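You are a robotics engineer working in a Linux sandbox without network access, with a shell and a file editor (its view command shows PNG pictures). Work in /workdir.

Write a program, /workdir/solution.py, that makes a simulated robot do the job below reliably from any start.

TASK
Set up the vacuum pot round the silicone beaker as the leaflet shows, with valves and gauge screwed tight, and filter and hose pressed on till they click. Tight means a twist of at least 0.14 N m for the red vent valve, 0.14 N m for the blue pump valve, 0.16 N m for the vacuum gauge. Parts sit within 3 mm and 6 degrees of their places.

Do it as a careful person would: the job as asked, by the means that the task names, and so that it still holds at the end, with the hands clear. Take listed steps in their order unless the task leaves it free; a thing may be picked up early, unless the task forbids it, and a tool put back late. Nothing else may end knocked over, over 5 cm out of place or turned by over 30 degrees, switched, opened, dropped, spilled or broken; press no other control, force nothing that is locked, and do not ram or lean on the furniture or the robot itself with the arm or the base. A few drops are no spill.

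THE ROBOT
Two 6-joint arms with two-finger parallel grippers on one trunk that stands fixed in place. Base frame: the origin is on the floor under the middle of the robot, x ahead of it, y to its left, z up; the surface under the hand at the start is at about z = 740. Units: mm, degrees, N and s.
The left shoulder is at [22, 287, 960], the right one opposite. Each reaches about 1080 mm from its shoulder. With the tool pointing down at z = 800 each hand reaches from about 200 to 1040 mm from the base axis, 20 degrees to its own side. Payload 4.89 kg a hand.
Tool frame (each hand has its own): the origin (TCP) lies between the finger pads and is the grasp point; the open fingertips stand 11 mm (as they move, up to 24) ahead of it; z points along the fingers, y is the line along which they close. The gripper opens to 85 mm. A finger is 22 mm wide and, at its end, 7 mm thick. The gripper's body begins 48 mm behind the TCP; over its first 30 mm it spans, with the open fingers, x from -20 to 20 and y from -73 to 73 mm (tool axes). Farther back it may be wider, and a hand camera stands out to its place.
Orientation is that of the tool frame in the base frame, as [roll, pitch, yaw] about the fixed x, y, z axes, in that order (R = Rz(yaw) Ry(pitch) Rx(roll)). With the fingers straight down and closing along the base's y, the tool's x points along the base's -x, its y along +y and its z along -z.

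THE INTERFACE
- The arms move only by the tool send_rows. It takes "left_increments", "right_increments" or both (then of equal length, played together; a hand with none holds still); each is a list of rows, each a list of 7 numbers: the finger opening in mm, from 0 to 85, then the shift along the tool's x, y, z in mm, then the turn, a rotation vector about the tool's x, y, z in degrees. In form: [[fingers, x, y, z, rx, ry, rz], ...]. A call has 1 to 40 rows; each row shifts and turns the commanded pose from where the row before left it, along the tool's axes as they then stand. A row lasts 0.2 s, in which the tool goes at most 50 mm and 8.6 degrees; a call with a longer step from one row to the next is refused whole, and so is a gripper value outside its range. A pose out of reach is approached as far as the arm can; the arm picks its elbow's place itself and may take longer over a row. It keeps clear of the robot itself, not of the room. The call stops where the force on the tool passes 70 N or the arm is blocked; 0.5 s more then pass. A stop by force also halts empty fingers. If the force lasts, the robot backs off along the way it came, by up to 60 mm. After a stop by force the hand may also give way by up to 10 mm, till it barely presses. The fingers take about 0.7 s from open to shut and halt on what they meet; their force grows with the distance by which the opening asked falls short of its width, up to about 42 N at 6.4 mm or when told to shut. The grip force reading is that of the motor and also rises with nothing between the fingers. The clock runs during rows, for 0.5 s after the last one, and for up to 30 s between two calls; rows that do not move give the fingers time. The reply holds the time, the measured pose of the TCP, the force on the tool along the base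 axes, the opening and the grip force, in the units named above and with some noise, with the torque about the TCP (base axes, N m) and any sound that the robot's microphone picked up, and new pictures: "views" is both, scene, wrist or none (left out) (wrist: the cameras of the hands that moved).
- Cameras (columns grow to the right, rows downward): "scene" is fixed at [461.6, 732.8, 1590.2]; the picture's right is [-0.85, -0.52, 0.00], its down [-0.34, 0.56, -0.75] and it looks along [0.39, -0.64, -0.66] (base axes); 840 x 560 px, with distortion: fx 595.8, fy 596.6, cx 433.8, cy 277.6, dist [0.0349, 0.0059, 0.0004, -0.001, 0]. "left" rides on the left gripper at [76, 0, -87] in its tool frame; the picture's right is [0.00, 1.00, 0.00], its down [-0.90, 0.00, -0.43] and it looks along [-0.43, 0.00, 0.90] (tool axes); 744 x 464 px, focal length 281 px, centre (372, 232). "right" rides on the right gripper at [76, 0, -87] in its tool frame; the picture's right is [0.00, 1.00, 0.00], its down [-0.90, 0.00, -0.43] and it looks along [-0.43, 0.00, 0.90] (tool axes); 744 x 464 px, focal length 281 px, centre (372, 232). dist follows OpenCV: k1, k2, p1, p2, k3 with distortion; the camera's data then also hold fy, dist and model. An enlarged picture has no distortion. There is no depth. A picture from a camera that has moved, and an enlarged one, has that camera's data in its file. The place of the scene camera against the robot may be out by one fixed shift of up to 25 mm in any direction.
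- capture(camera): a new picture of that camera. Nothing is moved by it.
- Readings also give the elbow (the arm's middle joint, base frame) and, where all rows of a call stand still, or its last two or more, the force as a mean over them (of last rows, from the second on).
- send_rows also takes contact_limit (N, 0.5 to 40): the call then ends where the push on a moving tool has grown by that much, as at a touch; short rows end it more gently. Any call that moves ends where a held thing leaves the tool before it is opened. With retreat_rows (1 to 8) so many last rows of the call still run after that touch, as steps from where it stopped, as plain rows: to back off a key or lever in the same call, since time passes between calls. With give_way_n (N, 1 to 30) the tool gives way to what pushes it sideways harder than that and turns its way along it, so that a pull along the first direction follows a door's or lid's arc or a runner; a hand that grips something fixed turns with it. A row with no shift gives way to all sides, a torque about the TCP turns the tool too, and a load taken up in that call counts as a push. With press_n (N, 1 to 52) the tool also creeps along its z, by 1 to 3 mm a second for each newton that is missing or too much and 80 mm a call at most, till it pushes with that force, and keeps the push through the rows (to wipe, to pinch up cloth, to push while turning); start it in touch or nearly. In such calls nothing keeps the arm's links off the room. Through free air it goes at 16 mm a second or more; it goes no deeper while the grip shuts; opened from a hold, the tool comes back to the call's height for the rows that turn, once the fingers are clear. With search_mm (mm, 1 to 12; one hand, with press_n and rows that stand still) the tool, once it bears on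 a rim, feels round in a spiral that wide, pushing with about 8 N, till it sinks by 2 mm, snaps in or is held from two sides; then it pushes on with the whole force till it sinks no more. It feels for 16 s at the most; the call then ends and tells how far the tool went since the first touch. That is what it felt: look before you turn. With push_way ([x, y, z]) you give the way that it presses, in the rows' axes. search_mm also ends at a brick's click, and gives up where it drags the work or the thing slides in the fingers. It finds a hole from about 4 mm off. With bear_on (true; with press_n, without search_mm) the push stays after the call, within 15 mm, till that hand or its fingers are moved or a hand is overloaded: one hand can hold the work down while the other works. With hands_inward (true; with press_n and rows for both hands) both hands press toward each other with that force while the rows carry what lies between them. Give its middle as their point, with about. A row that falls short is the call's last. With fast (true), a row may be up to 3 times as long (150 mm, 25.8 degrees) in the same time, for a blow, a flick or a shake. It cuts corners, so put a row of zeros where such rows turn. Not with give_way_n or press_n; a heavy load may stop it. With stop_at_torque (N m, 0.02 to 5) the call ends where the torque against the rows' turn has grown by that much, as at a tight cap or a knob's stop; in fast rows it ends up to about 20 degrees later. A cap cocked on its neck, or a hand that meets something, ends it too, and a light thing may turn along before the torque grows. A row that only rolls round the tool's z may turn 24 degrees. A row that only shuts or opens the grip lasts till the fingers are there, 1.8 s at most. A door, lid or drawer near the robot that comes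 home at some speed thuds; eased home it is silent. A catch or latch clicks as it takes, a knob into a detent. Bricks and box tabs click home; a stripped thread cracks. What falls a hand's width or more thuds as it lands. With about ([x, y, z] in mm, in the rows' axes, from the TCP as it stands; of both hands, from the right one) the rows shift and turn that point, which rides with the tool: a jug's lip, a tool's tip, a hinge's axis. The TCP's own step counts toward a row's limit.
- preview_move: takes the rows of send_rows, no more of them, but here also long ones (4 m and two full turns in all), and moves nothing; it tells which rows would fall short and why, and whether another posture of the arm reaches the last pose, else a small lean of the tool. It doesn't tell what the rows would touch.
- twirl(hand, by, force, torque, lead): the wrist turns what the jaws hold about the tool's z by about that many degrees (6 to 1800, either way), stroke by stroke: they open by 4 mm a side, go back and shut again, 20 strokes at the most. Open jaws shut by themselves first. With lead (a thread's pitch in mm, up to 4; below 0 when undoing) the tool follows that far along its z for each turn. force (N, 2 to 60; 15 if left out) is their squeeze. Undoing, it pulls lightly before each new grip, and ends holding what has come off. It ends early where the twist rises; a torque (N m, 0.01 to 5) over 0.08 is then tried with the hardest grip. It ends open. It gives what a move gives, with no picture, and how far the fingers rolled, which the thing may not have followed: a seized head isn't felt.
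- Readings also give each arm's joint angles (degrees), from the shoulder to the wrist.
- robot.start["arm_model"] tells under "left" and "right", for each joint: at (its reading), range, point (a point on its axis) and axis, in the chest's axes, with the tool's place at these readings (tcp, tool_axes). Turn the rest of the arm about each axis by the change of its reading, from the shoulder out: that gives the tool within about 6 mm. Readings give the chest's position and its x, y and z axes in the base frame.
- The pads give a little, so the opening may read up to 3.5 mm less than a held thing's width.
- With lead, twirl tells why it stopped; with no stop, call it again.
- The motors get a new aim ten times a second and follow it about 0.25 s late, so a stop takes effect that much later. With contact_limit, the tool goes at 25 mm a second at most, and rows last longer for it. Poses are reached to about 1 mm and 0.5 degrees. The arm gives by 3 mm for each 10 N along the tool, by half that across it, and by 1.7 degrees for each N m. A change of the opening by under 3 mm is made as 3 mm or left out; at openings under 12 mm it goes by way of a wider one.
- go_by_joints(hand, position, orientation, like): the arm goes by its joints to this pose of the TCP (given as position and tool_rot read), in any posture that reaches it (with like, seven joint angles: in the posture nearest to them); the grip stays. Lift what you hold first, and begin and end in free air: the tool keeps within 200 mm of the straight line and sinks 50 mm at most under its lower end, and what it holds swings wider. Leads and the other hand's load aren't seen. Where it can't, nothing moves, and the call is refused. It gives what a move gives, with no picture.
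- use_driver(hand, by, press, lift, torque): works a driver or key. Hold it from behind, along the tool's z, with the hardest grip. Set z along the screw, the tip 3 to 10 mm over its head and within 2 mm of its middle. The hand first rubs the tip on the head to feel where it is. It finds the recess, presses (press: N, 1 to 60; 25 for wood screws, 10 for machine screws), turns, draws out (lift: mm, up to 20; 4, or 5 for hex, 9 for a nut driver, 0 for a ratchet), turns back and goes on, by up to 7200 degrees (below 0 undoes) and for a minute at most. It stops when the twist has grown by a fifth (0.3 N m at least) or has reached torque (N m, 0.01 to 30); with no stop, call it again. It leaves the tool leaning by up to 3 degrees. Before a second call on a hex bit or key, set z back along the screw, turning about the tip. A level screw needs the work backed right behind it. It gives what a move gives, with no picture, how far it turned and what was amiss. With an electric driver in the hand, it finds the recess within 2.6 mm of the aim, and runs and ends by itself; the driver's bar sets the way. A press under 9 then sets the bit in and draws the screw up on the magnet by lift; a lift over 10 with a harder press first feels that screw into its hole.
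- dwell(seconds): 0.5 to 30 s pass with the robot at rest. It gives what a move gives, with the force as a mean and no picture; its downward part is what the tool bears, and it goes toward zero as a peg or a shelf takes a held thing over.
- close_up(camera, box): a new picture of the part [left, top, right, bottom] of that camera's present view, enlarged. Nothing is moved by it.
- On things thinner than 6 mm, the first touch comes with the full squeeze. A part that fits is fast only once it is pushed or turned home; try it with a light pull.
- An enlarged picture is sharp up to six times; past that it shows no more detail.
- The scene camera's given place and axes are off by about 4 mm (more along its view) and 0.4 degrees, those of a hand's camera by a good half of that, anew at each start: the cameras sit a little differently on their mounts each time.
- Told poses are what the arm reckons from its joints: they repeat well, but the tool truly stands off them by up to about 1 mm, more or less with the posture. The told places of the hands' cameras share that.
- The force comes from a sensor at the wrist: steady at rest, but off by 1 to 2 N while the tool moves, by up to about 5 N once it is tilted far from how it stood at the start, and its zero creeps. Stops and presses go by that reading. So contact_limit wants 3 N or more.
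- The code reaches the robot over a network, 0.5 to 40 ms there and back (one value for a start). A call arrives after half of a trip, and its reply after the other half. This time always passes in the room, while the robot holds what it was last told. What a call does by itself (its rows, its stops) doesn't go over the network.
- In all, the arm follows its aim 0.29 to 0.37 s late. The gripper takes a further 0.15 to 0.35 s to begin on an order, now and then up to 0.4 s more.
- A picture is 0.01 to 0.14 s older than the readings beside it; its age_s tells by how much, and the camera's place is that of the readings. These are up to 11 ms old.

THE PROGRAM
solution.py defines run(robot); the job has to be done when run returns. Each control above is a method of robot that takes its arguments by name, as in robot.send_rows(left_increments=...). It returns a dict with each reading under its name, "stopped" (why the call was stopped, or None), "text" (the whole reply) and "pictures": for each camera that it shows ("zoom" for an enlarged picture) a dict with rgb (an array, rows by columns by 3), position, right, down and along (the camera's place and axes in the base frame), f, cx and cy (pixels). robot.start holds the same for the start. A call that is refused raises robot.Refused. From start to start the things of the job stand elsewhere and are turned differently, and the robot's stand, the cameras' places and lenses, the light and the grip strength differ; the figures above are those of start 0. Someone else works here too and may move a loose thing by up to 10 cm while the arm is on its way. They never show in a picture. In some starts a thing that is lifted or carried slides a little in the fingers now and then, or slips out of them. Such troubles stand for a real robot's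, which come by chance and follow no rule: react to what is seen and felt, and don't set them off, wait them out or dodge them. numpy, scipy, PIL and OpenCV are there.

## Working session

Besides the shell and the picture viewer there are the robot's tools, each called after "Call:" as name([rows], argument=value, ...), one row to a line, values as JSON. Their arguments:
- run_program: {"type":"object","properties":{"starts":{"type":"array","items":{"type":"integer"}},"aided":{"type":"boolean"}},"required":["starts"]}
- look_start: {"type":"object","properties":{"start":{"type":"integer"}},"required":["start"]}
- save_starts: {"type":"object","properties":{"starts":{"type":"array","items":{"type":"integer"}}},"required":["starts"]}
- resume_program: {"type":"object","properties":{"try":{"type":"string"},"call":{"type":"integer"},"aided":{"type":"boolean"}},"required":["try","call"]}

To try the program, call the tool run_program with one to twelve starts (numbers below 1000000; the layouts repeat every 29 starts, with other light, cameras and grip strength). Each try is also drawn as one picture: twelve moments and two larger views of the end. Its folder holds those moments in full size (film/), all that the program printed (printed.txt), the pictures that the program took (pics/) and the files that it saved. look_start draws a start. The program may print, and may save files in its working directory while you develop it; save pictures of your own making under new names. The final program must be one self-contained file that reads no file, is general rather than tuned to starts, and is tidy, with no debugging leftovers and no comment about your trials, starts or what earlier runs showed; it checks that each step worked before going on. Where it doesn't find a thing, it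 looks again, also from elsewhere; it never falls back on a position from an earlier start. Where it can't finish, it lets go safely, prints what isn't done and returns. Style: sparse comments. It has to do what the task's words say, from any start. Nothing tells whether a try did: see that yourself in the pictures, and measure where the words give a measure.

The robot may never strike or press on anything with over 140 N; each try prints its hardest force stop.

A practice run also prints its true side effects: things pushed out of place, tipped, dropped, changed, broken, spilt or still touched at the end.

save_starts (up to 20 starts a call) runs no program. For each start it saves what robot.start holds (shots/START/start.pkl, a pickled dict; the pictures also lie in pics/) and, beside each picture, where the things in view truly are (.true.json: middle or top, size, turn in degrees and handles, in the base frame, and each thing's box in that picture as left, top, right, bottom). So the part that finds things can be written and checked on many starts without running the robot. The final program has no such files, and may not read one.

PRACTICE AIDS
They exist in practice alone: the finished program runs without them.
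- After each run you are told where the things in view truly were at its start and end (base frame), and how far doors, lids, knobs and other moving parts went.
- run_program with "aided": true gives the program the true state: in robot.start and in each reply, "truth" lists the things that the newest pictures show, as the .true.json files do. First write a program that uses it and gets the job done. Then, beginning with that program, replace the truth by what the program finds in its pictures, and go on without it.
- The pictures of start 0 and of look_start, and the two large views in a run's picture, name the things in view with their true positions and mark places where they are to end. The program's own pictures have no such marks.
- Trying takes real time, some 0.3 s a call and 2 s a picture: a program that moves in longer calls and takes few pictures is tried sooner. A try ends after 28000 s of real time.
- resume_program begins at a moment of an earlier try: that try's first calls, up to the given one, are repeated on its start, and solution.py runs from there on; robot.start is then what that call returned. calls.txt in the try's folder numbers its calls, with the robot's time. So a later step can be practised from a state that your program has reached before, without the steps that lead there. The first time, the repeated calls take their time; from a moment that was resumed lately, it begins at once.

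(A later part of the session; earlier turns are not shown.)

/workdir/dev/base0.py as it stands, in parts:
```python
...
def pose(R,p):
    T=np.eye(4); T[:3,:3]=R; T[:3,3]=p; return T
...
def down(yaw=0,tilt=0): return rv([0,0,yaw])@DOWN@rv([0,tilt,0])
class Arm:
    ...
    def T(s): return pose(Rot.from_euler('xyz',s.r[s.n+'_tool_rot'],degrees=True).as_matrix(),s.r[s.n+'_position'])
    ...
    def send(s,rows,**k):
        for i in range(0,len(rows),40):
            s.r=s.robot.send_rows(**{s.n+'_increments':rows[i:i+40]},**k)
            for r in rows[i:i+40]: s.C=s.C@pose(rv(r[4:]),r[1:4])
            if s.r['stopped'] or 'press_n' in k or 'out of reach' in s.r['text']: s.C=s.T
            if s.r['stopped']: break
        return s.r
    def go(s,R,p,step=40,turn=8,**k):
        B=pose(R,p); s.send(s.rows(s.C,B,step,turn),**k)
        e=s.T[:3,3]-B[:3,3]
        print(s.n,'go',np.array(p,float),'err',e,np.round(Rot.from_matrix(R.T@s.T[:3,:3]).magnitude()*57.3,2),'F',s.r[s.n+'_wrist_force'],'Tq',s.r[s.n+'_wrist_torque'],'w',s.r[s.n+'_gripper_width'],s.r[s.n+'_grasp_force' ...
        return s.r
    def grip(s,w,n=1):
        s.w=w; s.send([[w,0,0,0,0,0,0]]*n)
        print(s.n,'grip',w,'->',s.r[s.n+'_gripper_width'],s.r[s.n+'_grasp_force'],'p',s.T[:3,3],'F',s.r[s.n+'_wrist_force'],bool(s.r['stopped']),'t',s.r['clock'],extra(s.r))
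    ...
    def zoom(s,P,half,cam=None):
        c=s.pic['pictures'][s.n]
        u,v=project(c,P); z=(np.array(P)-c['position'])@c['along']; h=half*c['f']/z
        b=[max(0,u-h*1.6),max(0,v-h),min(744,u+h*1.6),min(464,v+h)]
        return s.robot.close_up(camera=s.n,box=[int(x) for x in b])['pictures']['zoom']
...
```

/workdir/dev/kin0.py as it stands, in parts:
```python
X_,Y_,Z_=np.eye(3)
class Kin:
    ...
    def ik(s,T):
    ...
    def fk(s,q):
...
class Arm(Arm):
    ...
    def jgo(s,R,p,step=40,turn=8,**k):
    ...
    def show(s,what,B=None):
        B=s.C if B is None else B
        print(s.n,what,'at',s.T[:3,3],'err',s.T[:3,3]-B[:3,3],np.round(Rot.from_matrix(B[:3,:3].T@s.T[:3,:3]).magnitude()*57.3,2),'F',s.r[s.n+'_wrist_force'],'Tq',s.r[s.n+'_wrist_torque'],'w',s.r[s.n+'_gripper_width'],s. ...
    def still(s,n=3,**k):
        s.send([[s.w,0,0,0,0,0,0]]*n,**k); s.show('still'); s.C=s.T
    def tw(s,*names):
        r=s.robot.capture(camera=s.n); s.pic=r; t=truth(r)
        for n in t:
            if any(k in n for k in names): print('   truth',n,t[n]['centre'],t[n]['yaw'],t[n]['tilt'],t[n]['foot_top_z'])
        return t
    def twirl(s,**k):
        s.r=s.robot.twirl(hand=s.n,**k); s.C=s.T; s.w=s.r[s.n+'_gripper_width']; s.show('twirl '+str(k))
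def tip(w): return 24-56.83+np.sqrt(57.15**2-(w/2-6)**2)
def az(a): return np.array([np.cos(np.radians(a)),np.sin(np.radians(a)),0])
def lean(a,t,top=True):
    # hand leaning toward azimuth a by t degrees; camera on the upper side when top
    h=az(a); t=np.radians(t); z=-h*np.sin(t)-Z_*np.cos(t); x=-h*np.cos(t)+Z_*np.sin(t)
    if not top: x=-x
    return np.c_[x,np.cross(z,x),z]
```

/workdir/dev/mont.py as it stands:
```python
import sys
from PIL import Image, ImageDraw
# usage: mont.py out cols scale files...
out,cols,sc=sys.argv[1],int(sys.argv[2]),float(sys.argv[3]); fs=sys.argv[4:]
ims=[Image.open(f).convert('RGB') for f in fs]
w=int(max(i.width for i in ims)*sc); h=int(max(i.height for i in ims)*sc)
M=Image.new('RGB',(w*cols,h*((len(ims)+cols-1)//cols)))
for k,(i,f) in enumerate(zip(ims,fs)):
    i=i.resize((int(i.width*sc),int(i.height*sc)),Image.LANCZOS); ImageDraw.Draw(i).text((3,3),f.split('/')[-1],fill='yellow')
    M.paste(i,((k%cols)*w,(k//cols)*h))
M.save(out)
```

Call:
resume_program(try="007_start0", call=82, aided=true)

```text
start 0: the program ran to its end; ended at 179 s after 69 calls; force stops 0; side effects: none; picture: runs/010_start0/film.png
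truly, at the start (base frame, mm): vacuum pot middle [787.0, 30.0, 929.0], turned -92.0 degrees; silicone beaker middle [633.0, 115.0, 918.0], turned 71.0 degrees; rubber gasket middle [940.0, 270.0, 887.0], turned -90.0 degrees; acrylic lid middle [712.0, 385.0, 899.0], turned -22.0 degrees; red vent valve middle [940.0, -144.0, 891.0], turned 129.0 degrees; blue pump valve middle [616.0, -77.0, 891.0], turned -62.0 degrees; vacuum gauge middle [893.0, -247.0, 897.0], turned 138.0 degrees; air filter middle [719.0, -233.0, 887.0], turned 106.0 degrees; blue hose coupler middle [766.0, -227.0, 886.0], turned 166.0 degrees; gauge block middle [855.0, -170.0, 885.0], turned -90.0 degrees
truly, at the end (base frame, mm): vacuum pot middle [787.0, 30.0, 929.0], turned -92.0 degrees; silicone beaker middle [788.0, 30.0, 926.0], turned 71.0 degrees; rubber gasket middle [787.0, 31.0, 982.0], turned -90.0 degrees; acrylic lid middle [787.0, 30.0, 1005.0], turned -92.0 degrees; red vent valve middle [940.0, -144.0, 891.0], turned 129.0 degrees; blue pump valve middle [636.0, -66.0, 891.0], turned 27.0 degrees; vacuum gauge middle [893.0, -247.0, 897.0], turned 138.0 degrees; air filter middle [719.0, -233.0, 887.0], turned 106.0 degrees; blue hose coupler middle [766.0, -227.0, 886.0], turned 166.0 degrees; gauge block middle [855.0, -170.0, 885.0], turned -90.0 degrees; blue vacuum hose middle [910.0, -70.0, 887.0]; long mould wall middle [806.0, -430.0, 777.0], turned 0.0 degrees
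== tilt 45 s 24 d 6 turn 3
right grip 42 -> 42.5 0.1 p [ 591.9 -324.2 1164.2] F [0.5, 0.2, 0.2] False t 101.3 []
right jgo at [ 584.8  -18.6 1000.6] err [-0.13 -0.03 -0.07] 0.21 F [0.0, -1.6, -2.3] Tq [-0.01, -0.15, 0.05] w 42.5 0.0 t 105.2 []
right grip 0 -> 26.6 41.0 p [611.7 -68.8 903.6] F [0.0, -0.9, -0.1] False t 109.2 []
lifted [616.0, -77.0, 971.0] 6.0 90 w 26.6 t 110.7
turned 45 [616.0, -77.0, 973.0] -62.0 45 w 26.6 t 114.6
turned 90 [617.0, -79.0, 974.0] -62.0 1 w 26.6 t 118.5
turned 0 [616.0, -76.0, 971.0] 6.0 90 w 26.6 t 125.2
right grip 42 -> 42.5 0.1 p [611.3 -68.8 904.3] F [0.0, -1.3, -1.0] False t 128.0 []
down [620.0, -74.0, 891.0] 28.0 90 w 42.5 t 128.9
== tilt 45 s 20 d 6 turn 8
right grip 42 -> 42.5 0.0 p [606.5 -59.  913.8] F [-0.1, -1.8, -1.5] False t 129.8 []
right grip 0 -> 26.6 41.6 p [617.8 -69.  903.6] F [0.1, -1.2, -1.9] False t 133.7 []
lifted [620.0, -75.0, 971.0] 28.0 90 w 26.6 t 135.2
turned 45 [621.0, -76.0, 975.0] -31.0 45 w 26.6 t 137.1
turned 90 [624.0, -80.0, 977.0] -39.0 0 w 26.6 t 139.0
turned 0 [620.0, -74.0, 971.0] 28.0 90 w 26.6 t 142.1
right grip 42 -> 42.5 0.0 p [617.8 -69.  904.3] F [-0.1, -0.8, -0.9] False t 144.9 []
down [625.0, -72.0, 891.0] 27.0 90 w 42.5 t 145.7
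== tilt 30 s 22 d 8 turn 8
right grip 42 -> 42.5 0.1 p [612.1 -59.6 913.5] F [0.3, -1.5, -1.6] False t 146.7 []
right grip 0 -> 26.6 42.3 p [623.9 -69.4 904.2] F [0.3, -0.1, -0.8] False t 150.1 []
lifted [625.0, -72.0, 971.0] 28.0 90 w 26.6 t 151.6
turned 45 [626.0, -74.0, 974.0] -7.0 45 w 26.6 t 153.5
turned 90 [628.0, -77.0, 975.0] -16.0 0 w 26.6 t 155.4
turned 0 [625.0, -72.0, 971.0] 27.0 90 w 26.6 t 158.5
right grip 42 -> 42.5 0.0 p [623.8 -69.5 904.9] F [0.2, -0.1, -0.5] False t 161.3 []
down [630.0, -70.0, 891.0] 27.0 90 w 42.5 t 162.2
== tilt 45 s 24 d 6 turn 8
right grip 42 -> 42.5 0.2 p [620.6 -63.2 916.4] F [0.2, -0.7, -1.1] False t 163.1 []
right grip 0 -> 26.6 41.9 p [625.7 -61.7 902.8] F [0.5, -0.7, -1.6] False t 167.0 []
lifted [630.0, -70.0, 971.0] 28.0 90 w 26.6 t 168.4
turned 45 [631.0, -71.0, 973.0] 13.0 45 w 26.6 t 170.4
turned 90 [632.0, -73.0, 974.0] 8.0 1 w 26.6 t 172.3
turned 0 [631.0, -70.0, 971.0] 27.0 90 w 26.6 t 175.4
right grip 42 -> 42.5 0.1 p [625.4 -61.8 903.3] F [0.4, -0.2, -1.1] False t 178.3 []
down [636.0, -66.0, 891.0] 27.0 90 w 42.5 t 179.2
```

```bash
cd /workdir/dev; cat > /tmp/c.py <<'E'
exec(open('/workdir/solution.py').read())
K=Kin(None,'right')
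for a,b in ((pose(lean(118,45),[611.5,-68.5,954]),pose(lean(-120,45,False),[613.7,-111,955])),(pose(lean(118,45),[611.5,-68.5,1074]),pose(lean(-150,45,False),[774,-36,1075]))):
    qa,qb=K.ik(a),K.ik(b); print([K.fk(qa+(qb-qa)*t)[:3,3].round().tolist() for t in (.25,.5,.75)])
E
python3 /tmp/c.py
cat > e7.py <<'E'
def run(robot):
    L=Arm(robot,'left'); R=Arm(robot,'right')
    L.jgo(down(),[520,420,1150])
    P=np.array([787,30.,0]); port=P+60*az(-92)
    n=az(118); c=np.array([616,-77,891.5])-3*n
    G=lean(118,45); z=G[:,2]; p=c-(tip(27)-6)*z
    R.grip(42)
    R.jgo(G,p-80*z+[0,0,40]); R.go(G,p-15*z,step=20); R.go(G,p); R.grip(0)
    R.go(G,p+[0,0,190],step=20)
    H=lean(-150,45,False); z=H[:,2]; off=-(tip(27)-6)*z
    R.go(H,port+[0,0,1008+24+40]+off); R.go(H,port+[0,0,1008+24+7]+off,step=10); R.tw('blue pump','lid'); R.zoom(port+[0,0,1015],25)
    R.go(H,port+[0,0,998+24]+off,step=1,contact_limit=4); R.tw('blue pump','lid'); R.zoom(port+[0,0,1015],25)
    print('base z',R.T[2,3]-off[2]-24)
    R.still(press_n=8,push_way=list(H.T@-Z_)); R.tw('blue pump','lid')
    print('base z',R.T[2,3]-off[2]-24)
    R.still(press_n=8,push_way=list(H.T@-Z_),search_mm=4); R.tw('blue pump','lid'); R.zoom(port+[0,0,1015],25)
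    print('base z',R.T[2,3]-off[2]-24)
    R.grip(42); R.tw('blue pump','lid'); R.zoom(port+[0,0,1015],25)
    R.go(H,R.T[:3,3]-50*z+[0,0,30],step=10); R.tw('blue pump','lid'); R.zoom(port+[0,0,1025],35)
E
cat base0.py kin0.py e7.py > ../solution.py
```

```text
[[612.0, -93.0, 905.0], [617.0, -100.0, 889.0], [621.0, -102.0, 908.0]]
[[650.0, -59.0, 1040.0], [695.0, -45.0, 1029.0], [740.0, -36.0, 1042.0]]
```

Call:
resume_program(try="007_start0", call=82, aided=true)

```text
start 0: the program ran to its end; ended at 135 s after 25 calls; force stops 0; side effects: none; picture: runs/011_start0/film.png
truly, at the start (base frame, mm): vacuum pot middle [787.0, 30.0, 929.0], turned -92.0 degrees; silicone beaker middle [633.0, 115.0, 918.0], turned 71.0 degrees; rubber gasket middle [940.0, 270.0, 887.0], turned -90.0 degrees; acrylic lid middle [712.0, 385.0, 899.0], turned -22.0 degrees; red vent valve middle [940.0, -144.0, 891.0], turned 129.0 degrees; blue pump valve middle [616.0, -77.0, 891.0], turned -62.0 degrees; vacuum gauge middle [893.0, -247.0, 897.0], turned 138.0 degrees; air filter middle [719.0, -233.0, 887.0], turned 106.0 degrees; blue hose coupler middle [766.0, -227.0, 886.0], turned 166.0 degrees; gauge block middle [855.0, -170.0, 885.0], turned -90.0 degrees
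truly, at the end (base frame, mm): vacuum pot middle [787.0, 30.0, 929.0], turned -93.0 degrees; silicone beaker middle [789.0, 30.0, 926.0], turned 71.0 degrees; rubber gasket middle [787.0, 28.0, 982.0], turned -91.0 degrees; acrylic lid middle [787.0, 30.0, 1005.0], turned -93.0 degrees; red vent valve middle [940.0, -144.0, 891.0], turned 129.0 degrees; blue pump valve middle [785.0, -30.0, 1033.0], turned -150.0 degrees; vacuum gauge middle [893.0, -247.0, 897.0], turned 138.0 degrees; air filter middle [719.0, -233.0, 887.0], turned 106.0 degrees; blue hose coupler middle [766.0, -227.0, 886.0], turned 166.0 degrees; gauge block middle [855.0, -170.0, 885.0], turned -90.0 degrees; blue vacuum hose middle [910.0, -70.0, 887.0]; vacuum pump middle [1100.0, -124.0, 944.0], turned -87.0 degrees
-1.6] Tq [-0.05, -0.11, -0.02] w 42.5 0.1 False t 108.1 []
right go [611.49 -68.52 904.1 ] err [-0.19 -0.68 -0.1 ] 0.23 F [-0.2, -0.6, -1.3] Tq [-0.01, -0.13, -0.03] w 42.5 0.2 False t 109.0 []
right grip 0 -> 26.6 41.9 p [611.3 -69.1 903.8] F [0.3, -0.6, -0.4] False t 111.1 []
right go [ 611.49  -68.52 1094.1 ] err [-0.39  0.12 -0.4 ] 0.23 F [-0.2, -0.5, -2.4] Tq [-0.08, -0.13, -0.01] w 26.6 41.7 False t 113.8 []
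right go [ 773.99  -36.27 1084.6 ] err [-0.39 -0.23 -0.7 ] 0.2 F [-0.2, -1.1, -1.8] Tq [0.14, -0.05, 0.06] w 26.6 41.8 False t 117.5 []
right go [ 773.99  -36.27 1051.6 ] err [ 0.31  0.37 -0.3 ] 0.22 F [-0.1, -0.9, -2.3] Tq [0.13, -0.09, 0.07] w 26.6 41.9 False t 118.9 []
   truth acrylic lid [787.0, 30.0, 1005.0] -92.0 0 [984.0, 1027.0]
   truth blue pump valve [785.0, -30.0, 1042.0] -150.0 1 [1015.0, 1069.0]
right go [ 773.99  -36.27 1034.6 ] err [ 0.11 -0.03  7.9 ] 0.43 F [0.1, -1.4, -0.9] Tq [0.04, -0.21, 0.12] w 26.6 41.8 True t 122.0 ['stopped in row 12 (right hand): the force on the tool changed by as much as was asked; ']
   truth acrylic lid [787.0, 30.0, 1005.0] -92.0 0 [984.0, 1027.0]
   truth blue pump valve [785.0, -30.0, 1033.0] -150.0 0 [1006.0, 1060.0]
base z 1005.8953007061475
right still at [ 773.9  -36.5 1042.3] err [0. 0. 0.] 0.0 F [0.1, -0.7, 8.6] Tq [0.05, -0.31, 0.07] w 26.6 42.0 t 123.4 []
   truth acrylic lid [787.0, 30.0, 1005.0] -92.0 0 [984.0, 1027.0]
   truth blue pump valve [785.0, -30.0, 1033.0] -150.0 0 [1006.0, 1060.0]
base z 1005.6953007061475
right still at [ 773.7  -36.5 1042.2] err [0. 0. 0.] 0.0 F [-0.3, 1.2, -0.4] Tq [0.22, -0.12, 0.09] w 26.6 41.5 t 130.9 ['the right tool went since the first touch: [-0.2, 0.0, -0.1]', 'stopped in row 3 (right hand): it sank and bears again, or is held from two sides; the commanded pose is now the measured one']
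   truth acrylic lid [787.0, 30.0, 1005.0] -93.0 0 [984.0, 1027.0]
   truth blue pump valve [785.0, -30.0, 1033.0] -150.0 0 [1006.0, 1060.0]
base z 1005.5953007061476
right grip 42 -> 42.5 0.0 p [ 774.5  -37.3 1042.3] F [-0.8, -1.2, -2.0] False t 132.3 []
   truth acrylic lid [787.0, 30.0, 1005.0] -93.0 0 [984.0, 1027.0]
   truth blue pump valve [785.0, -30.0, 1033.0] -150.0 0 [1006.0, 1060.0]
right go [ 743.88  -54.98 1107.66] err [ 0.22 -0.52 -0.16] 0.18 F [-0.1, -0.8, -2.0] Tq [0.15, -0.11, 0.04] w 42.5 0.1 False t 134.6 []
   truth acrylic lid [787.0, 30.0, 1005.0] -93.0 0 [984.0, 1027.0]
   truth blue pump valve [785.0, -30.0, 1033.0] -150.0 0 [1006.0, 1060.0]
```

```bash
cd /workdir; d=$(ls -d runs/* | tail -1); echo $d; tail -5 $d/calls.txt; python3 dev/mont.py v/a.png 3 0.7 $(ls $d/pics/*zoom.png)
```

```text
runs/011_start0
103 132.3 s capture
104 132.3 s close_up
105 134.6 s send_rows
106 134.6 s capture
107 134.7 s close_up
```

View /workdir/v/a.png

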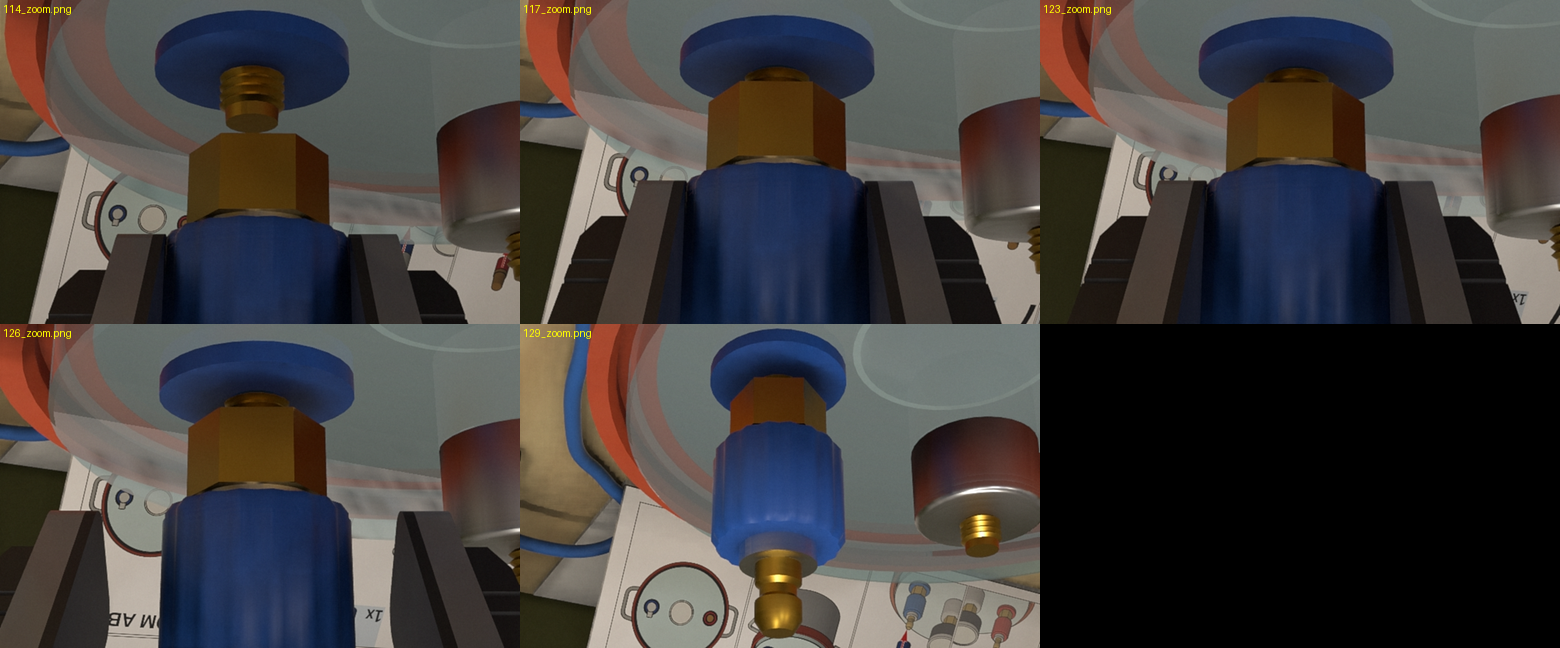

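```bash
cd /workdir/dev; cat > e8.py <<'E'
def run(robot):
    L=Arm(robot,'left'); R=Arm(robot,'right')
    P=np.array([787,30.,0]); port=P+60*az(-92)
    R.w=42; D=down(0)
    R.go(D,port+[-30,-20,1100]); R.go(D,port+[0,0,1085]); R.go(D,port+[0,0,1046],step=15); R.tw('blue pump','lid','gasket')
    R.twirl(by=360,force=15,lead=2); R.tw('blue pump','lid','gasket'); R.zoom(port+[0,0,1015],30)
    R.twirl(by=360,force=15,lead=2); R.tw('blue pump','lid','gasket'); R.zoom(port+[0,0,1015],30)
    R.twirl(by=900,force=15,lead=2,torque=0.18); R.tw('blue pump','lid','gasket','pot'); R.zoom(port+[0,0,1015],30)
    print(R.r['text'])
E
cat base0.py kin0.py e8.py > ../solution.py
```

```text
(no output)
```

Call:
resume_program(try="011_start0", call=105, aided=true)

```text
start 0: the program ran to its end; ended at 236 s after 13 calls; force stops 0; side effects: none; picture: runs/012_start0/film.png
truly, at the start (base frame, mm): vacuum pot middle [787.0, 30.0, 929.0], turned -92.0 degrees; silicone beaker middle [633.0, 115.0, 918.0], turned 71.0 degrees; rubber gasket middle [940.0, 270.0, 887.0], turned -90.0 degrees; acrylic lid middle [712.0, 385.0, 899.0], turned -22.0 degrees; red vent valve middle [940.0, -144.0, 891.0], turned 129.0 degrees; blue pump valve middle [616.0, -77.0, 891.0], turned -62.0 degrees; vacuum gauge middle [893.0, -247.0, 897.0], turned 138.0 degrees; air filter middle [719.0, -233.0, 887.0], turned 106.0 degrees; blue hose coupler middle [766.0, -227.0, 886.0], turned 166.0 degrees; gauge block middle [855.0, -170.0, 885.0], turned -90.0 degrees
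truly, at the end (base frame, mm): vacuum pot middle [787.0, 30.0, 929.0], turned -93.0 degrees; silicone beaker middle [789.0, 30.0, 926.0], turned 71.0 degrees; rubber gasket middle [789.0, 28.0, 982.0], turned -93.0 degrees; acrylic lid middle [790.0, 29.0, 1005.0], turned -96.0 degrees; red vent valve middle [940.0, -144.0, 891.0], turned 129.0 degrees; blue pump valve middle [784.0, -31.0, 1029.0], turned -144.0 degrees; vacuum gauge middle [893.0, -247.0, 897.0], turned 138.0 degrees; air filter middle [719.0, -233.0, 887.0], turned 106.0 degrees; blue hose coupler middle [766.0, -227.0, 886.0], turned 166.0 degrees; blue vacuum hose middle [910.0, -70.0, 887.0]; gauge block middle [855.0, -170.0, 885.0], turned -90.0 degrees; vacuum pump middle [1100.0, -124.0, 944.0], turned -87.0 degrees; vacuum pot leaflet middle [1143.0, 238.0, 1010.0], turned -90.0 degrees
 gasket [787.0, 28.0, 982.0] -91.0 0 [973.0, 991.0]
   truth acrylic lid [787.0, 30.0, 1005.0] -93.0 0 [984.0, 1027.0]
   truth blue pump valve [785.0, -30.0, 1033.0] -150.0 0 [1006.0, 1060.0]
right twirl {'by': 360, 'force': 15, 'lead': 2} at [ 784.8  -30.3 1045.1] err [0. 0. 0.] 0.0 F [0.4, 0.4, -0.6] Tq [-0.06, 0.06, 0.0] w 39.2 0.0 t 168.7 ['fingers rolled: 360.0', 'strokes: 4']
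   truth rubber gasket [787.0, 28.0, 982.0] -91.0 0 [973.0, 991.0]
   truth acrylic lid [787.0, 30.0, 1005.0] -93.0 0 [984.0, 1027.0]
   truth blue pump valve [785.0, -30.0, 1032.0] -149.0 0 [1005.0, 1058.0]
right twirl {'by': 360, 'force': 15, 'lead': 2} at [ 785.3  -30.4 1044.1] err [0. 0. 0.] 0.0 F [-0.1, -0.4, 0.2] Tq [0.07, -0.01, 0.0] w 39.2 0.1 t 198.6 ['fingers rolled: 360.0', 'strokes: 4']
   truth rubber gasket [787.0, 28.0, 982.0] -91.0 0 [973.0, 991.0]
   truth acrylic lid [787.0, 30.0, 1005.0] -93.0 0 [984.0, 1027.0]
   truth blue pump valve [784.0, -30.0, 1030.0] -150.0 0 [1003.0, 1057.0]
right twirl {'by': 900, 'force': 15, 'lead': 2, 'torque': 0.18} at [ 784.5  -30.3 1043.3] err [0. 0. 0.] 0.0 F [-0.3, 0.5, -0.3] Tq [-0.09, -0.05, -0.01] w 39.2 0.0 t 236.2 ['fingers rolled: 332.0', 'strokes: 5', 'stopped: the twist at the wrist rose to the torque asked for']
   truth vacuum pot [787.0, 30.0, 929.0] -93.0 0 [878.0, 980.0]
   truth rubber gasket [789.0, 28.0, 982.0] -93.0 0 [973.0, 991.0]
   truth acrylic lid [790.0, 29.0, 1005.0] -96.0 0 [984.0, 1027.0]
   truth blue pump valve [784.0, -31.0, 1029.0] -144.0 0 [1002.0, 1055.0]
   truth vacuum pot leaflet [1143.0, 238.0, 1010.0] -90.0 0 [878.0, 1143.0]
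clock: 236.2
left_position: [520.0, 419.7, 1150.5]
left_tool_rot: [180.0, 0.2, 180.0]
left_wrist_force: [-0.8, -0.6, 0.4]
left_mean force: [-0.75, -0.45, 0.32]
left_wrist_torque: [0.09, -0.14, 0.01]
left_gripper_width: 59.9
left_grasp_force: 0.0
left_joint angles: [-16.9, -7.1, 0.0, 95.6, 88.6, 89.9, -16.9]
left_elbow: [12.0, 397.9, 1382.1]
right_position: [784.5, -30.3, 1043.3]
right_tool_rot: [-179.2, 0.3, -176.5]
right_wrist_force: [-0.3, 0.5, -0.3]
right_mean force: [-0.34, 0.71, -0.32]
right_wrist_torque: [-0.09, -0.05, -0.01]
right_gripper_width: 39.2
right_grasp_force: 0.0
right_joint angles: [19.1, 49.5, 0.0, 33.3, 82.9, 90.8, 15.6]
right_elbow: [363.1, -306.9, 1236.0]
chest position: [0.1, -0.1, 960.0]
chest axes: [[1.0, 0.0, 0.0], [0.0, 1.0, 0.0], [0.0, 0.0, 1.0]]
fingers rolled: 332.0
strokes: 5
stopped: the twist at the wrist rose to the torque asked for
```

```bash
cd /workdir; d=$(ls -d runs/* | tail -1); echo $d; head -12 $d/printed.txt; tail -5 $d/calls.txt; python3 dev/mont.py v/a.png 3 0.7 $(ls $d/pics/*zoom.png)
```

```text
runs/012_start0
right go [ 754.91  -49.96 1100.  ] err [ 0.29 -0.04 -0.4 ] 0.46 F [-0.3, 0.3, 0.1] Tq [-0.04, -0.05, 0.01] w 42.5 0.0 False t 136.7 []
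right go [ 784.91  -29.96 1085.  ] err [ 0.39 -0.44 -0.4 ] 0.37 F [0.1, 0.0, -0.8] Tq [-0.01, 0.01, 0.01] w 42.5 0.0 False t 137.7 []
right go [ 784.91  -29.96 1046.  ] err [ 0.09 -0.24  0.2 ] 0.37 F [0.5, 0.0, -0.2] Tq [0.01, 0.07, 0.01] w 42.5 0.0 False t 138.9 []
   truth rubber gasket [787.0, 28.0, 982.0] -91.0 0 [973.0, 991.0]
   truth acrylic lid [787.0, 30.0, 1005.0] -93.0 0 [984.0, 1027.0]
   truth blue pump valve [785.0, -30.0, 1033.0] -150.0 0 [1006.0, 1060.0]
right twirl {'by': 360, 'force': 15, 'lead': 2} at [ 784.8  -30.3 1045.1] err [0. 0. 0.] 0.0 F [0.4, 0.4, -0.6] Tq [-0.06, 0.06, 0.0] w 39.2 0.0 t 168.7 ['fingers rolled: 360.0', 'strokes: 4']
   truth rubber gasket [787.0, 28.0, 982.0] -91.0 0 [973.0, 991.0]
   truth acrylic lid [787.0, 30.0, 1005.0] -93.0 0 [984.0, 1027.0]
   truth blue pump valve [785.0, -30.0, 1032.0] -149.0 0 [1005.0, 1058.0]
right twirl {'by': 360, 'force': 15, 'lead': 2} at [ 785.3  -30.4 1044.1] err [0. 0. 0.] 0.0 F [-0.1, -0.4, 0.2] Tq [0.07, -0.01, 0.0] w 39.2 0.1 t 198.6 ['fingers rolled: 360.0', 'strokes: 4']
   truth rubber gasket [787.0, 28.0, 982.0] -91.0 0 [973.0, 991.0]
114 198.6 s capture
115 198.7 s close_up
116 236.2 s twirl
117 236.2 s capture
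118 236.2 s close_up
```

View /workdir/v/a.png

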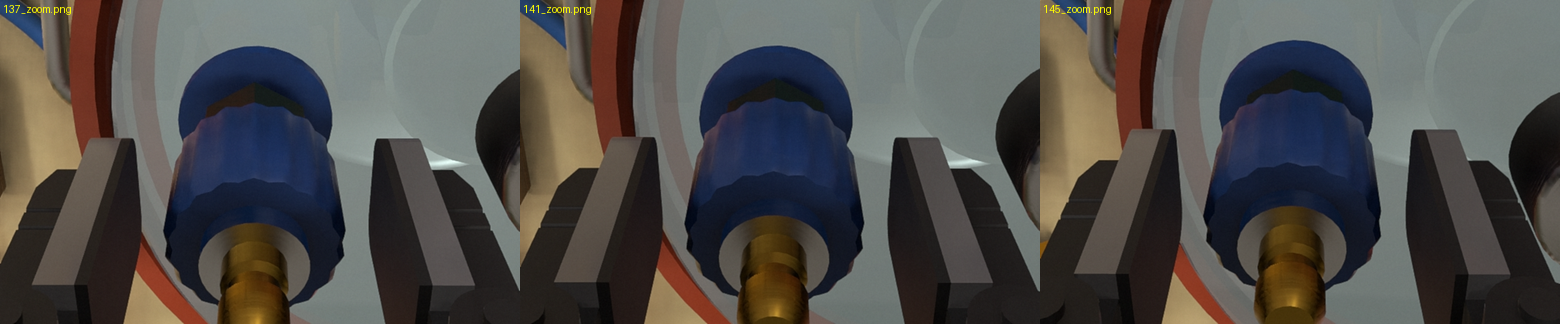

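```bash
cd /workdir/dev; cat > e9.py <<'E'
def run(robot):
    L=Arm(robot,'left'); R=Arm(robot,'right')
    P=np.array([787,30.,0]); port=P+60*az(-92)
    R.w=36
    R.send([[36,0,0,0,0,0,-23.75]]*8); R.show('back'); R.grip(0)
    R.send([[0,0,0,1.4/360*20,0,0,20]]*14); R.show('turn'); R.tw('blue pump','lid','gasket')
    for i in range(16):
        R.send([[0,0,0,1.4/360*4,0,0,4]]); R.show(f'turn {280+4*i+4}')
        if abs(R.r['right_wrist_torque'][2])>0.1: R.tw('blue pump','lid','gasket')
        if abs(R.r['right_wrist_torque'][2])>0.3: break
    R.grip(42); R.tw('blue pump','lid','gasket')
    R.go(R.C[:3,:3],R.T[:3,3]+[0,0,50]); R.send([[42,0,0,0,0,0,-20]]*8)
    # coupler
    n=az(-104); base=np.array([770,-227,887.5])-n*(-0)-n*16.3+az(166)*1.2
    G=lean(-104,45); z=G[:,2]; s0=3; d=0.3
    p=base+s0*n-(tip(19)-d)*z
    R.go(down(),[760,-260,1080]); R.grip(32); R.go(G,p-80*z+[0,0,30]); R.go(G,p-20*z,step=20); R.tw('coupler'); R.zoom(base+18*n,35)
E
cat base0.py kin0.py e9.py > ../solution.py
```

```text
(no output)
```

Call:
resume_program(try="012_start0", call=115, aided=true)

```text
start 0: the program ran to its end; ended at 233 s after 31 calls; force stops 0; side effects: none; picture: runs/013_start0/film.png
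truly, at the start (base frame, mm): vacuum pot middle [787.0, 30.0, 929.0], turned -92.0 degrees; silicone beaker middle [633.0, 115.0, 918.0], turned 71.0 degrees; rubber gasket middle [940.0, 270.0, 887.0], turned -90.0 degrees; acrylic lid middle [712.0, 385.0, 899.0], turned -22.0 degrees; red vent valve middle [940.0, -144.0, 891.0], turned 129.0 degrees; blue pump valve middle [616.0, -77.0, 891.0], turned -62.0 degrees; vacuum gauge middle [893.0, -247.0, 897.0], turned 138.0 degrees; air filter middle [719.0, -233.0, 887.0], turned 106.0 degrees; blue hose coupler middle [766.0, -227.0, 886.0], turned 166.0 degrees; gauge block middle [855.0, -170.0, 885.0], turned -90.0 degrees
truly, at the end (base frame, mm): vacuum pot middle [787.0, 30.0, 929.0], turned -93.0 degrees; silicone beaker middle [789.0, 30.0, 926.0], turned 71.0 degrees; rubber gasket middle [787.0, 28.0, 982.0], turned -91.0 degrees; acrylic lid middle [788.0, 30.0, 1005.0], turned -92.0 degrees; red vent valve middle [940.0, -144.0, 891.0], turned 129.0 degrees; blue pump valve middle [785.0, -30.0, 1029.0], turned -133.0 degrees; vacuum gauge middle [893.0, -247.0, 897.0], turned 138.0 degrees; air filter middle [719.0, -233.0, 887.0], turned 106.0 degrees; blue hose coupler middle [766.0, -227.0, 887.0], turned 166.0 degrees; gauge block middle [855.0, -170.0, 885.0], turned -90.0 degrees; blue vacuum hose middle [910.0, -70.0, 888.0]; long mould wall middle [806.0, -430.0, 777.0], turned 0.0 degrees; notched mould wall middle [806.0, -480.0, 777.0], turned 0.0 degrees; long mould wall middle [806.0, -530.0, 777.0], turned 0.0 degrees; vacuum pump middle [1100.0, -124.0, 944.0], turned -87.0 degrees
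  -30.1 1042.3] err [ 0.4  0.2 -0.8] 0.1 F [-0.1, 0.5, -0.3] Tq [-0.08, -0.03, 0.05] w 26.6 41.5 t 212.1 []
right turn 312 at [ 785.7  -30.1 1042.3] err [ 0.4   0.2  -0.79] 0.11 F [-0.4, 0.4, -0.5] Tq [-0.05, -0.09, 0.03] w 26.6 41.9 t 212.9 []
right turn 316 at [ 785.8  -30.1 1042.3] err [ 0.5   0.2  -0.77] 0.12 F [-0.5, 0.2, -0.2] Tq [-0.05, -0.1, 0.02] w 26.6 41.8 t 213.8 []
right turn 320 at [ 785.8  -30.2 1042.3] err [ 0.5   0.1  -0.76] 0.33 F [0.2, 0.2, 0.0] Tq [-0.04, 0.01, 0.03] w 26.6 42.2 t 214.7 []
right turn 324 at [ 785.8  -30.2 1042.3] err [ 0.5   0.1  -0.74] 0.25 F [0.9, 0.2, 0.2] Tq [-0.06, 0.12, 0.04] w 26.6 42.6 t 215.5 []
right turn 328 at [ 785.8  -30.2 1042.3] err [ 0.5   0.1  -0.72] 0.13 F [0.0, -0.1, 0.3] Tq [-0.01, 0.02, 0.04] w 26.6 42.2 t 216.4 []
right turn 332 at [ 785.8  -30.2 1042.2] err [ 0.5   0.1  -0.81] 0.14 F [0.2, 0.6, 0.1] Tq [0.07, 0.17, 0.03] w 26.6 41.8 t 217.3 []
right turn 336 at [ 785.8  -30.2 1042.2] err [ 0.5   0.1  -0.79] 0.11 F [0.2, -0.6, 0.0] Tq [0.3, 0.16, 0.05] w 26.6 41.9 t 218.2 []
right turn 340 at [ 785.8  -30.3 1042.2] err [ 0.5   0.   -0.78] 0.24 F [-0.1, -0.1, -0.5] Tq [0.0, -0.04, 0.1] w 26.6 41.7 t 219.0 []
right turn 344 at [ 785.8  -30.3 1042.2] err [ 0.5   0.   -0.76] 0.33 F [0.5, 0.1, -0.6] Tq [-0.03, 0.07, 0.15] w 26.6 42.0 t 219.9 []
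   truth rubber gasket [787.0, 28.0, 982.0] -91.0 0 [973.0, 991.0]
   truth acrylic lid [788.0, 30.0, 1005.0] -92.0 0 [984.0, 1027.0]
   truth blue pump valve [785.0, -30.0, 1029.0] -133.0 0 [1002.0, 1055.0]
right grip 42 -> 42.5 0.0 p [ 785.9  -30.5 1042.2] F [-0.5, 0.2, -0.9] False t 221.2 []
   truth rubber gasket [787.0, 28.0, 982.0] -91.0 0 [973.0, 991.0]
   truth acrylic lid [788.0, 30.0, 1005.0] -92.0 0 [984.0, 1027.0]
   truth blue pump valve [785.0, -30.0, 1029.0] -133.0 0 [1002.0, 1055.0]
right go [ 785.9  -30.5 1092.2] err [ 0.2 -0.1 -0.2] 0.1 F [0.3, 0.7, -0.3] Tq [-0.1, 0.04, 0.01] w 42.5 0.0 False t 222.3 []
right go [ 760. -260. 1080.] err [ 0.  -0.6  0.1] 0.42 F [0.8, 0.6, 0.0] Tq [-0.08, 0.1, 0.0] w 42.5 0.0 False t 226.5 []
right grip 32 -> 32.6 0.0 p [ 760.  -260.1 1080.3] F [0.2, 1.1, -0.5] False t 227.8 []
right go [ 754.28 -285.1   990.98] err [ 0.42 -0.1   0.82] 0.38 F [0.5, 0.1, -0.3] Tq [-0.06, 0.15, 0.06] w 32.6 0.1 False t 231.2 []
right go [ 764.54 -243.93  918.55] err [ 1.06 -0.37  0.15] 0.41 F [1.6, 0.1, -1.0] Tq [0.01, 0.24, 0.15] w 32.6 0.0 False t 232.9 []
   truth blue hose coupler [766.0, -227.0, 887.0] 166.0 90 [876.0, 898.0]
```

```bash
cd /workdir; d=$(ls -d runs/* | tail -1); echo $d; head -32 $d/printed.txt | cut -c1-170; tail -3 $d/calls.txt; python3 dev/mont.py v/a.png 2 0.8 $(ls $d/pics/*.png | tail -2)
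```

```text
runs/013_start0
right back at [ 785.1  -30.5 1043.7] err [-0.2 -0.2 -0.6] 0.24 F [0.3, 0.1, -0.4] Tq [0.0, 0.03, 0.0] w 36.3 0.0 t 201.0 []
right grip 0 -> 26.6 41.6 p [ 785.   -30.4 1043.8] F [0.0, 1.2, 0.4] False t 202.4 []
right turn at [ 785.4  -30.  1042.5] err [ 0.1   0.3  -0.71] 0.14 F [1.6, 1.4, -0.3] Tq [-0.03, 0.01, 0.03] w 26.6 41.9 t 205.9 []
   truth rubber gasket [787.0, 28.0, 982.0] -91.0 0 [973.0, 991.0]
   truth acrylic lid [788.0, 30.0, 1005.0] -92.0 0 [984.0, 1027.0]
   truth blue pump valve [785.0, -30.0, 1029.0] -69.0 0 [1002.0, 1056.0]
right turn 284 at [ 785.5  -30.  1042.4] err [ 0.2  0.3 -0.8] 0.09 F [0.4, 0.9, 0.4] Tq [-0.1, 0.02, 0.02] w 26.6 41.7 t 206.8 []
right turn 288 at [ 785.5  -30.  1042.4] err [ 0.2   0.3  -0.78] 0.21 F [0.5, 0.9, 0.3] Tq [-0.13, 0.04, 0.02] w 26.6 41.7 t 207.7 []
right turn 292 at [ 785.6  -30.  1042.4] err [ 0.3   0.3  -0.76] 0.06 F [0.4, 0.1, 0.5] Tq [-0.02, 0.04, 0.01] w 26.6 42.0 t 208.6 []
right turn 296 at [ 785.6  -30.1 1042.4] err [ 0.3   0.2  -0.75] 0.11 F [-0.4, -0.1, -0.1] Tq [0.04, -0.08, 0.03] w 26.6 42.2 t 209.4 []
right turn 300 at [ 785.6  -30.1 1042.4] err [ 0.3   0.2  -0.73] 0.03 F [0.1, 0.4, -0.2] Tq [-0.04, 0.02, 0.04] w 26.6 41.5 t 210.3 []
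right turn 304 at [ 785.7  -30.1 1042.4] err [ 0.4   0.2  -0.72] 0.1 F [0.8, 0.1, -0.2] Tq [-0.01, 0.12, 0.03] w 26.6 41.9 t 211.2 []
right turn 308 at [ 785.7  -30.1 1042.3] err [ 0.4  0.2 -0.8] 0.1 F [-0.1, 0.5, -0.3] Tq [-0.08, -0.03, 0.05] w 26.6 41.5 t 212.1 []
right turn 312 at [ 785.7  -30.1 1042.3] err [ 0.4   0.2  -0.79] 0.11 F [-0.4, 0.4, -0.5] Tq [-0.05, -0.09, 0.03] w 26.6 41.9 t 212.9 []
right turn 316 at [ 785.8  -30.1 1042.3] err [ 0.5   0.2  -0.77] 0.12 F [-0.5, 0.2, -0.2] Tq [-0.05, -0.1, 0.02] w 26.6 41.8 t 213.8 []
right turn 320 at [ 785.8  -30.2 1042.3] err [ 0.5   0.1  -0.76] 0.33 F [0.2, 0.2, 0.0] Tq [-0.04, 0.01, 0.03] w 26.6 42.2 t 214.7 []
right turn 324 at [ 785.8  -30.2 1042.3] err [ 0.5   0.1  -0.74] 0.25 F [0.9, 0.2, 0.2] Tq [-0.06, 0.12, 0.04] w 26.6 42.6 t 215.5 []
right turn 328 at [ 785.8  -30.2 1042.3] err [ 0.5   0.1  -0.72] 0.13 F [0.0, -0.1, 0.3] Tq [-0.01, 0.02, 0.04] w 26.6 42.2 t 216.4 []
right turn 332 at [ 785.8  -30.2 1042.2] err [ 0.5   0.1  -0.81] 0.14 F [0.2, 0.6, 0.1] Tq [0.07, 0.17, 0.03] w 26.6 41.8 t 217.3 []
right turn 336 at [ 785.8  -30.2 1042.2] err [ 0.5   0.1  -0.79] 0.11 F [0.2, -0.6, 0.0] Tq [0.3, 0.16, 0.05] w 26.6 41.9 t 218.2 []
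right turn 340 at [ 785.8  -30.3 1042.2] err [ 0.5   0.   -0.78] 0.24 F [-0.1, -0.1, -0.5] Tq [0.0, -0.04, 0.1] w 26.6 41.7 t 219.0 []
right turn 344 at [ 785.8  -30.3 1042.2] err [ 0.5   0.   -0.76] 0.33 F [0.5, 0.1, -0.6] Tq [-0.03, 0.07, 0.15] w 26.6 42.0 t 219.9 []
   truth rubber gasket [787.0, 28.0, 982.0] -91.0 0 [973.0, 991.0]
   truth acrylic lid [788.0, 30.0, 1005.0] -92.0 0 [984.0, 1027.0]
   truth blue pump valve [785.0, -30.0, 1029.0] -133.0 0 [1002.0, 1055.0]
right grip 42 -> 42.5 0.0 p [ 785.9  -30.5 1042.2] F [-0.5, 0.2, -0.9] False t 221.2 []
   truth rubber gasket [787.0, 28.0, 982.0] -91.0 0 [973.0, 991.0]
   truth acrylic lid [788.0, 30.0, 1005.0] -92.0 0 [984.0, 1027.0]
   truth blue pump valve [785.0, -30.0, 1029.0] -133.0 0 [1002.0, 1055.0]
right go [ 785.9  -30.5 1092.2] err [ 0.2 -0.1 -0.2] 0.1 F [0.3, 0.7, -0.3] Tq [-0.1, 0.04, 0.01] w 42.5 0.0 False t 222.3 []
right go [ 760. -260. 1080.] err [ 0.  -0.6  0.1] 0.42 F [0.8, 0.6, 0.0] Tq [-0.08, 0.1, 0.0] w 42.5 0.0 False t 226.5 []
right grip 32 -> 32.6 0.0 p [ 760.  -260.1 1080.3] F [0.2, 1.1, -0.5] False t 227.8 []
144 232.9 s send_rows
145 232.9 s capture
146 233.0 s close_up
```

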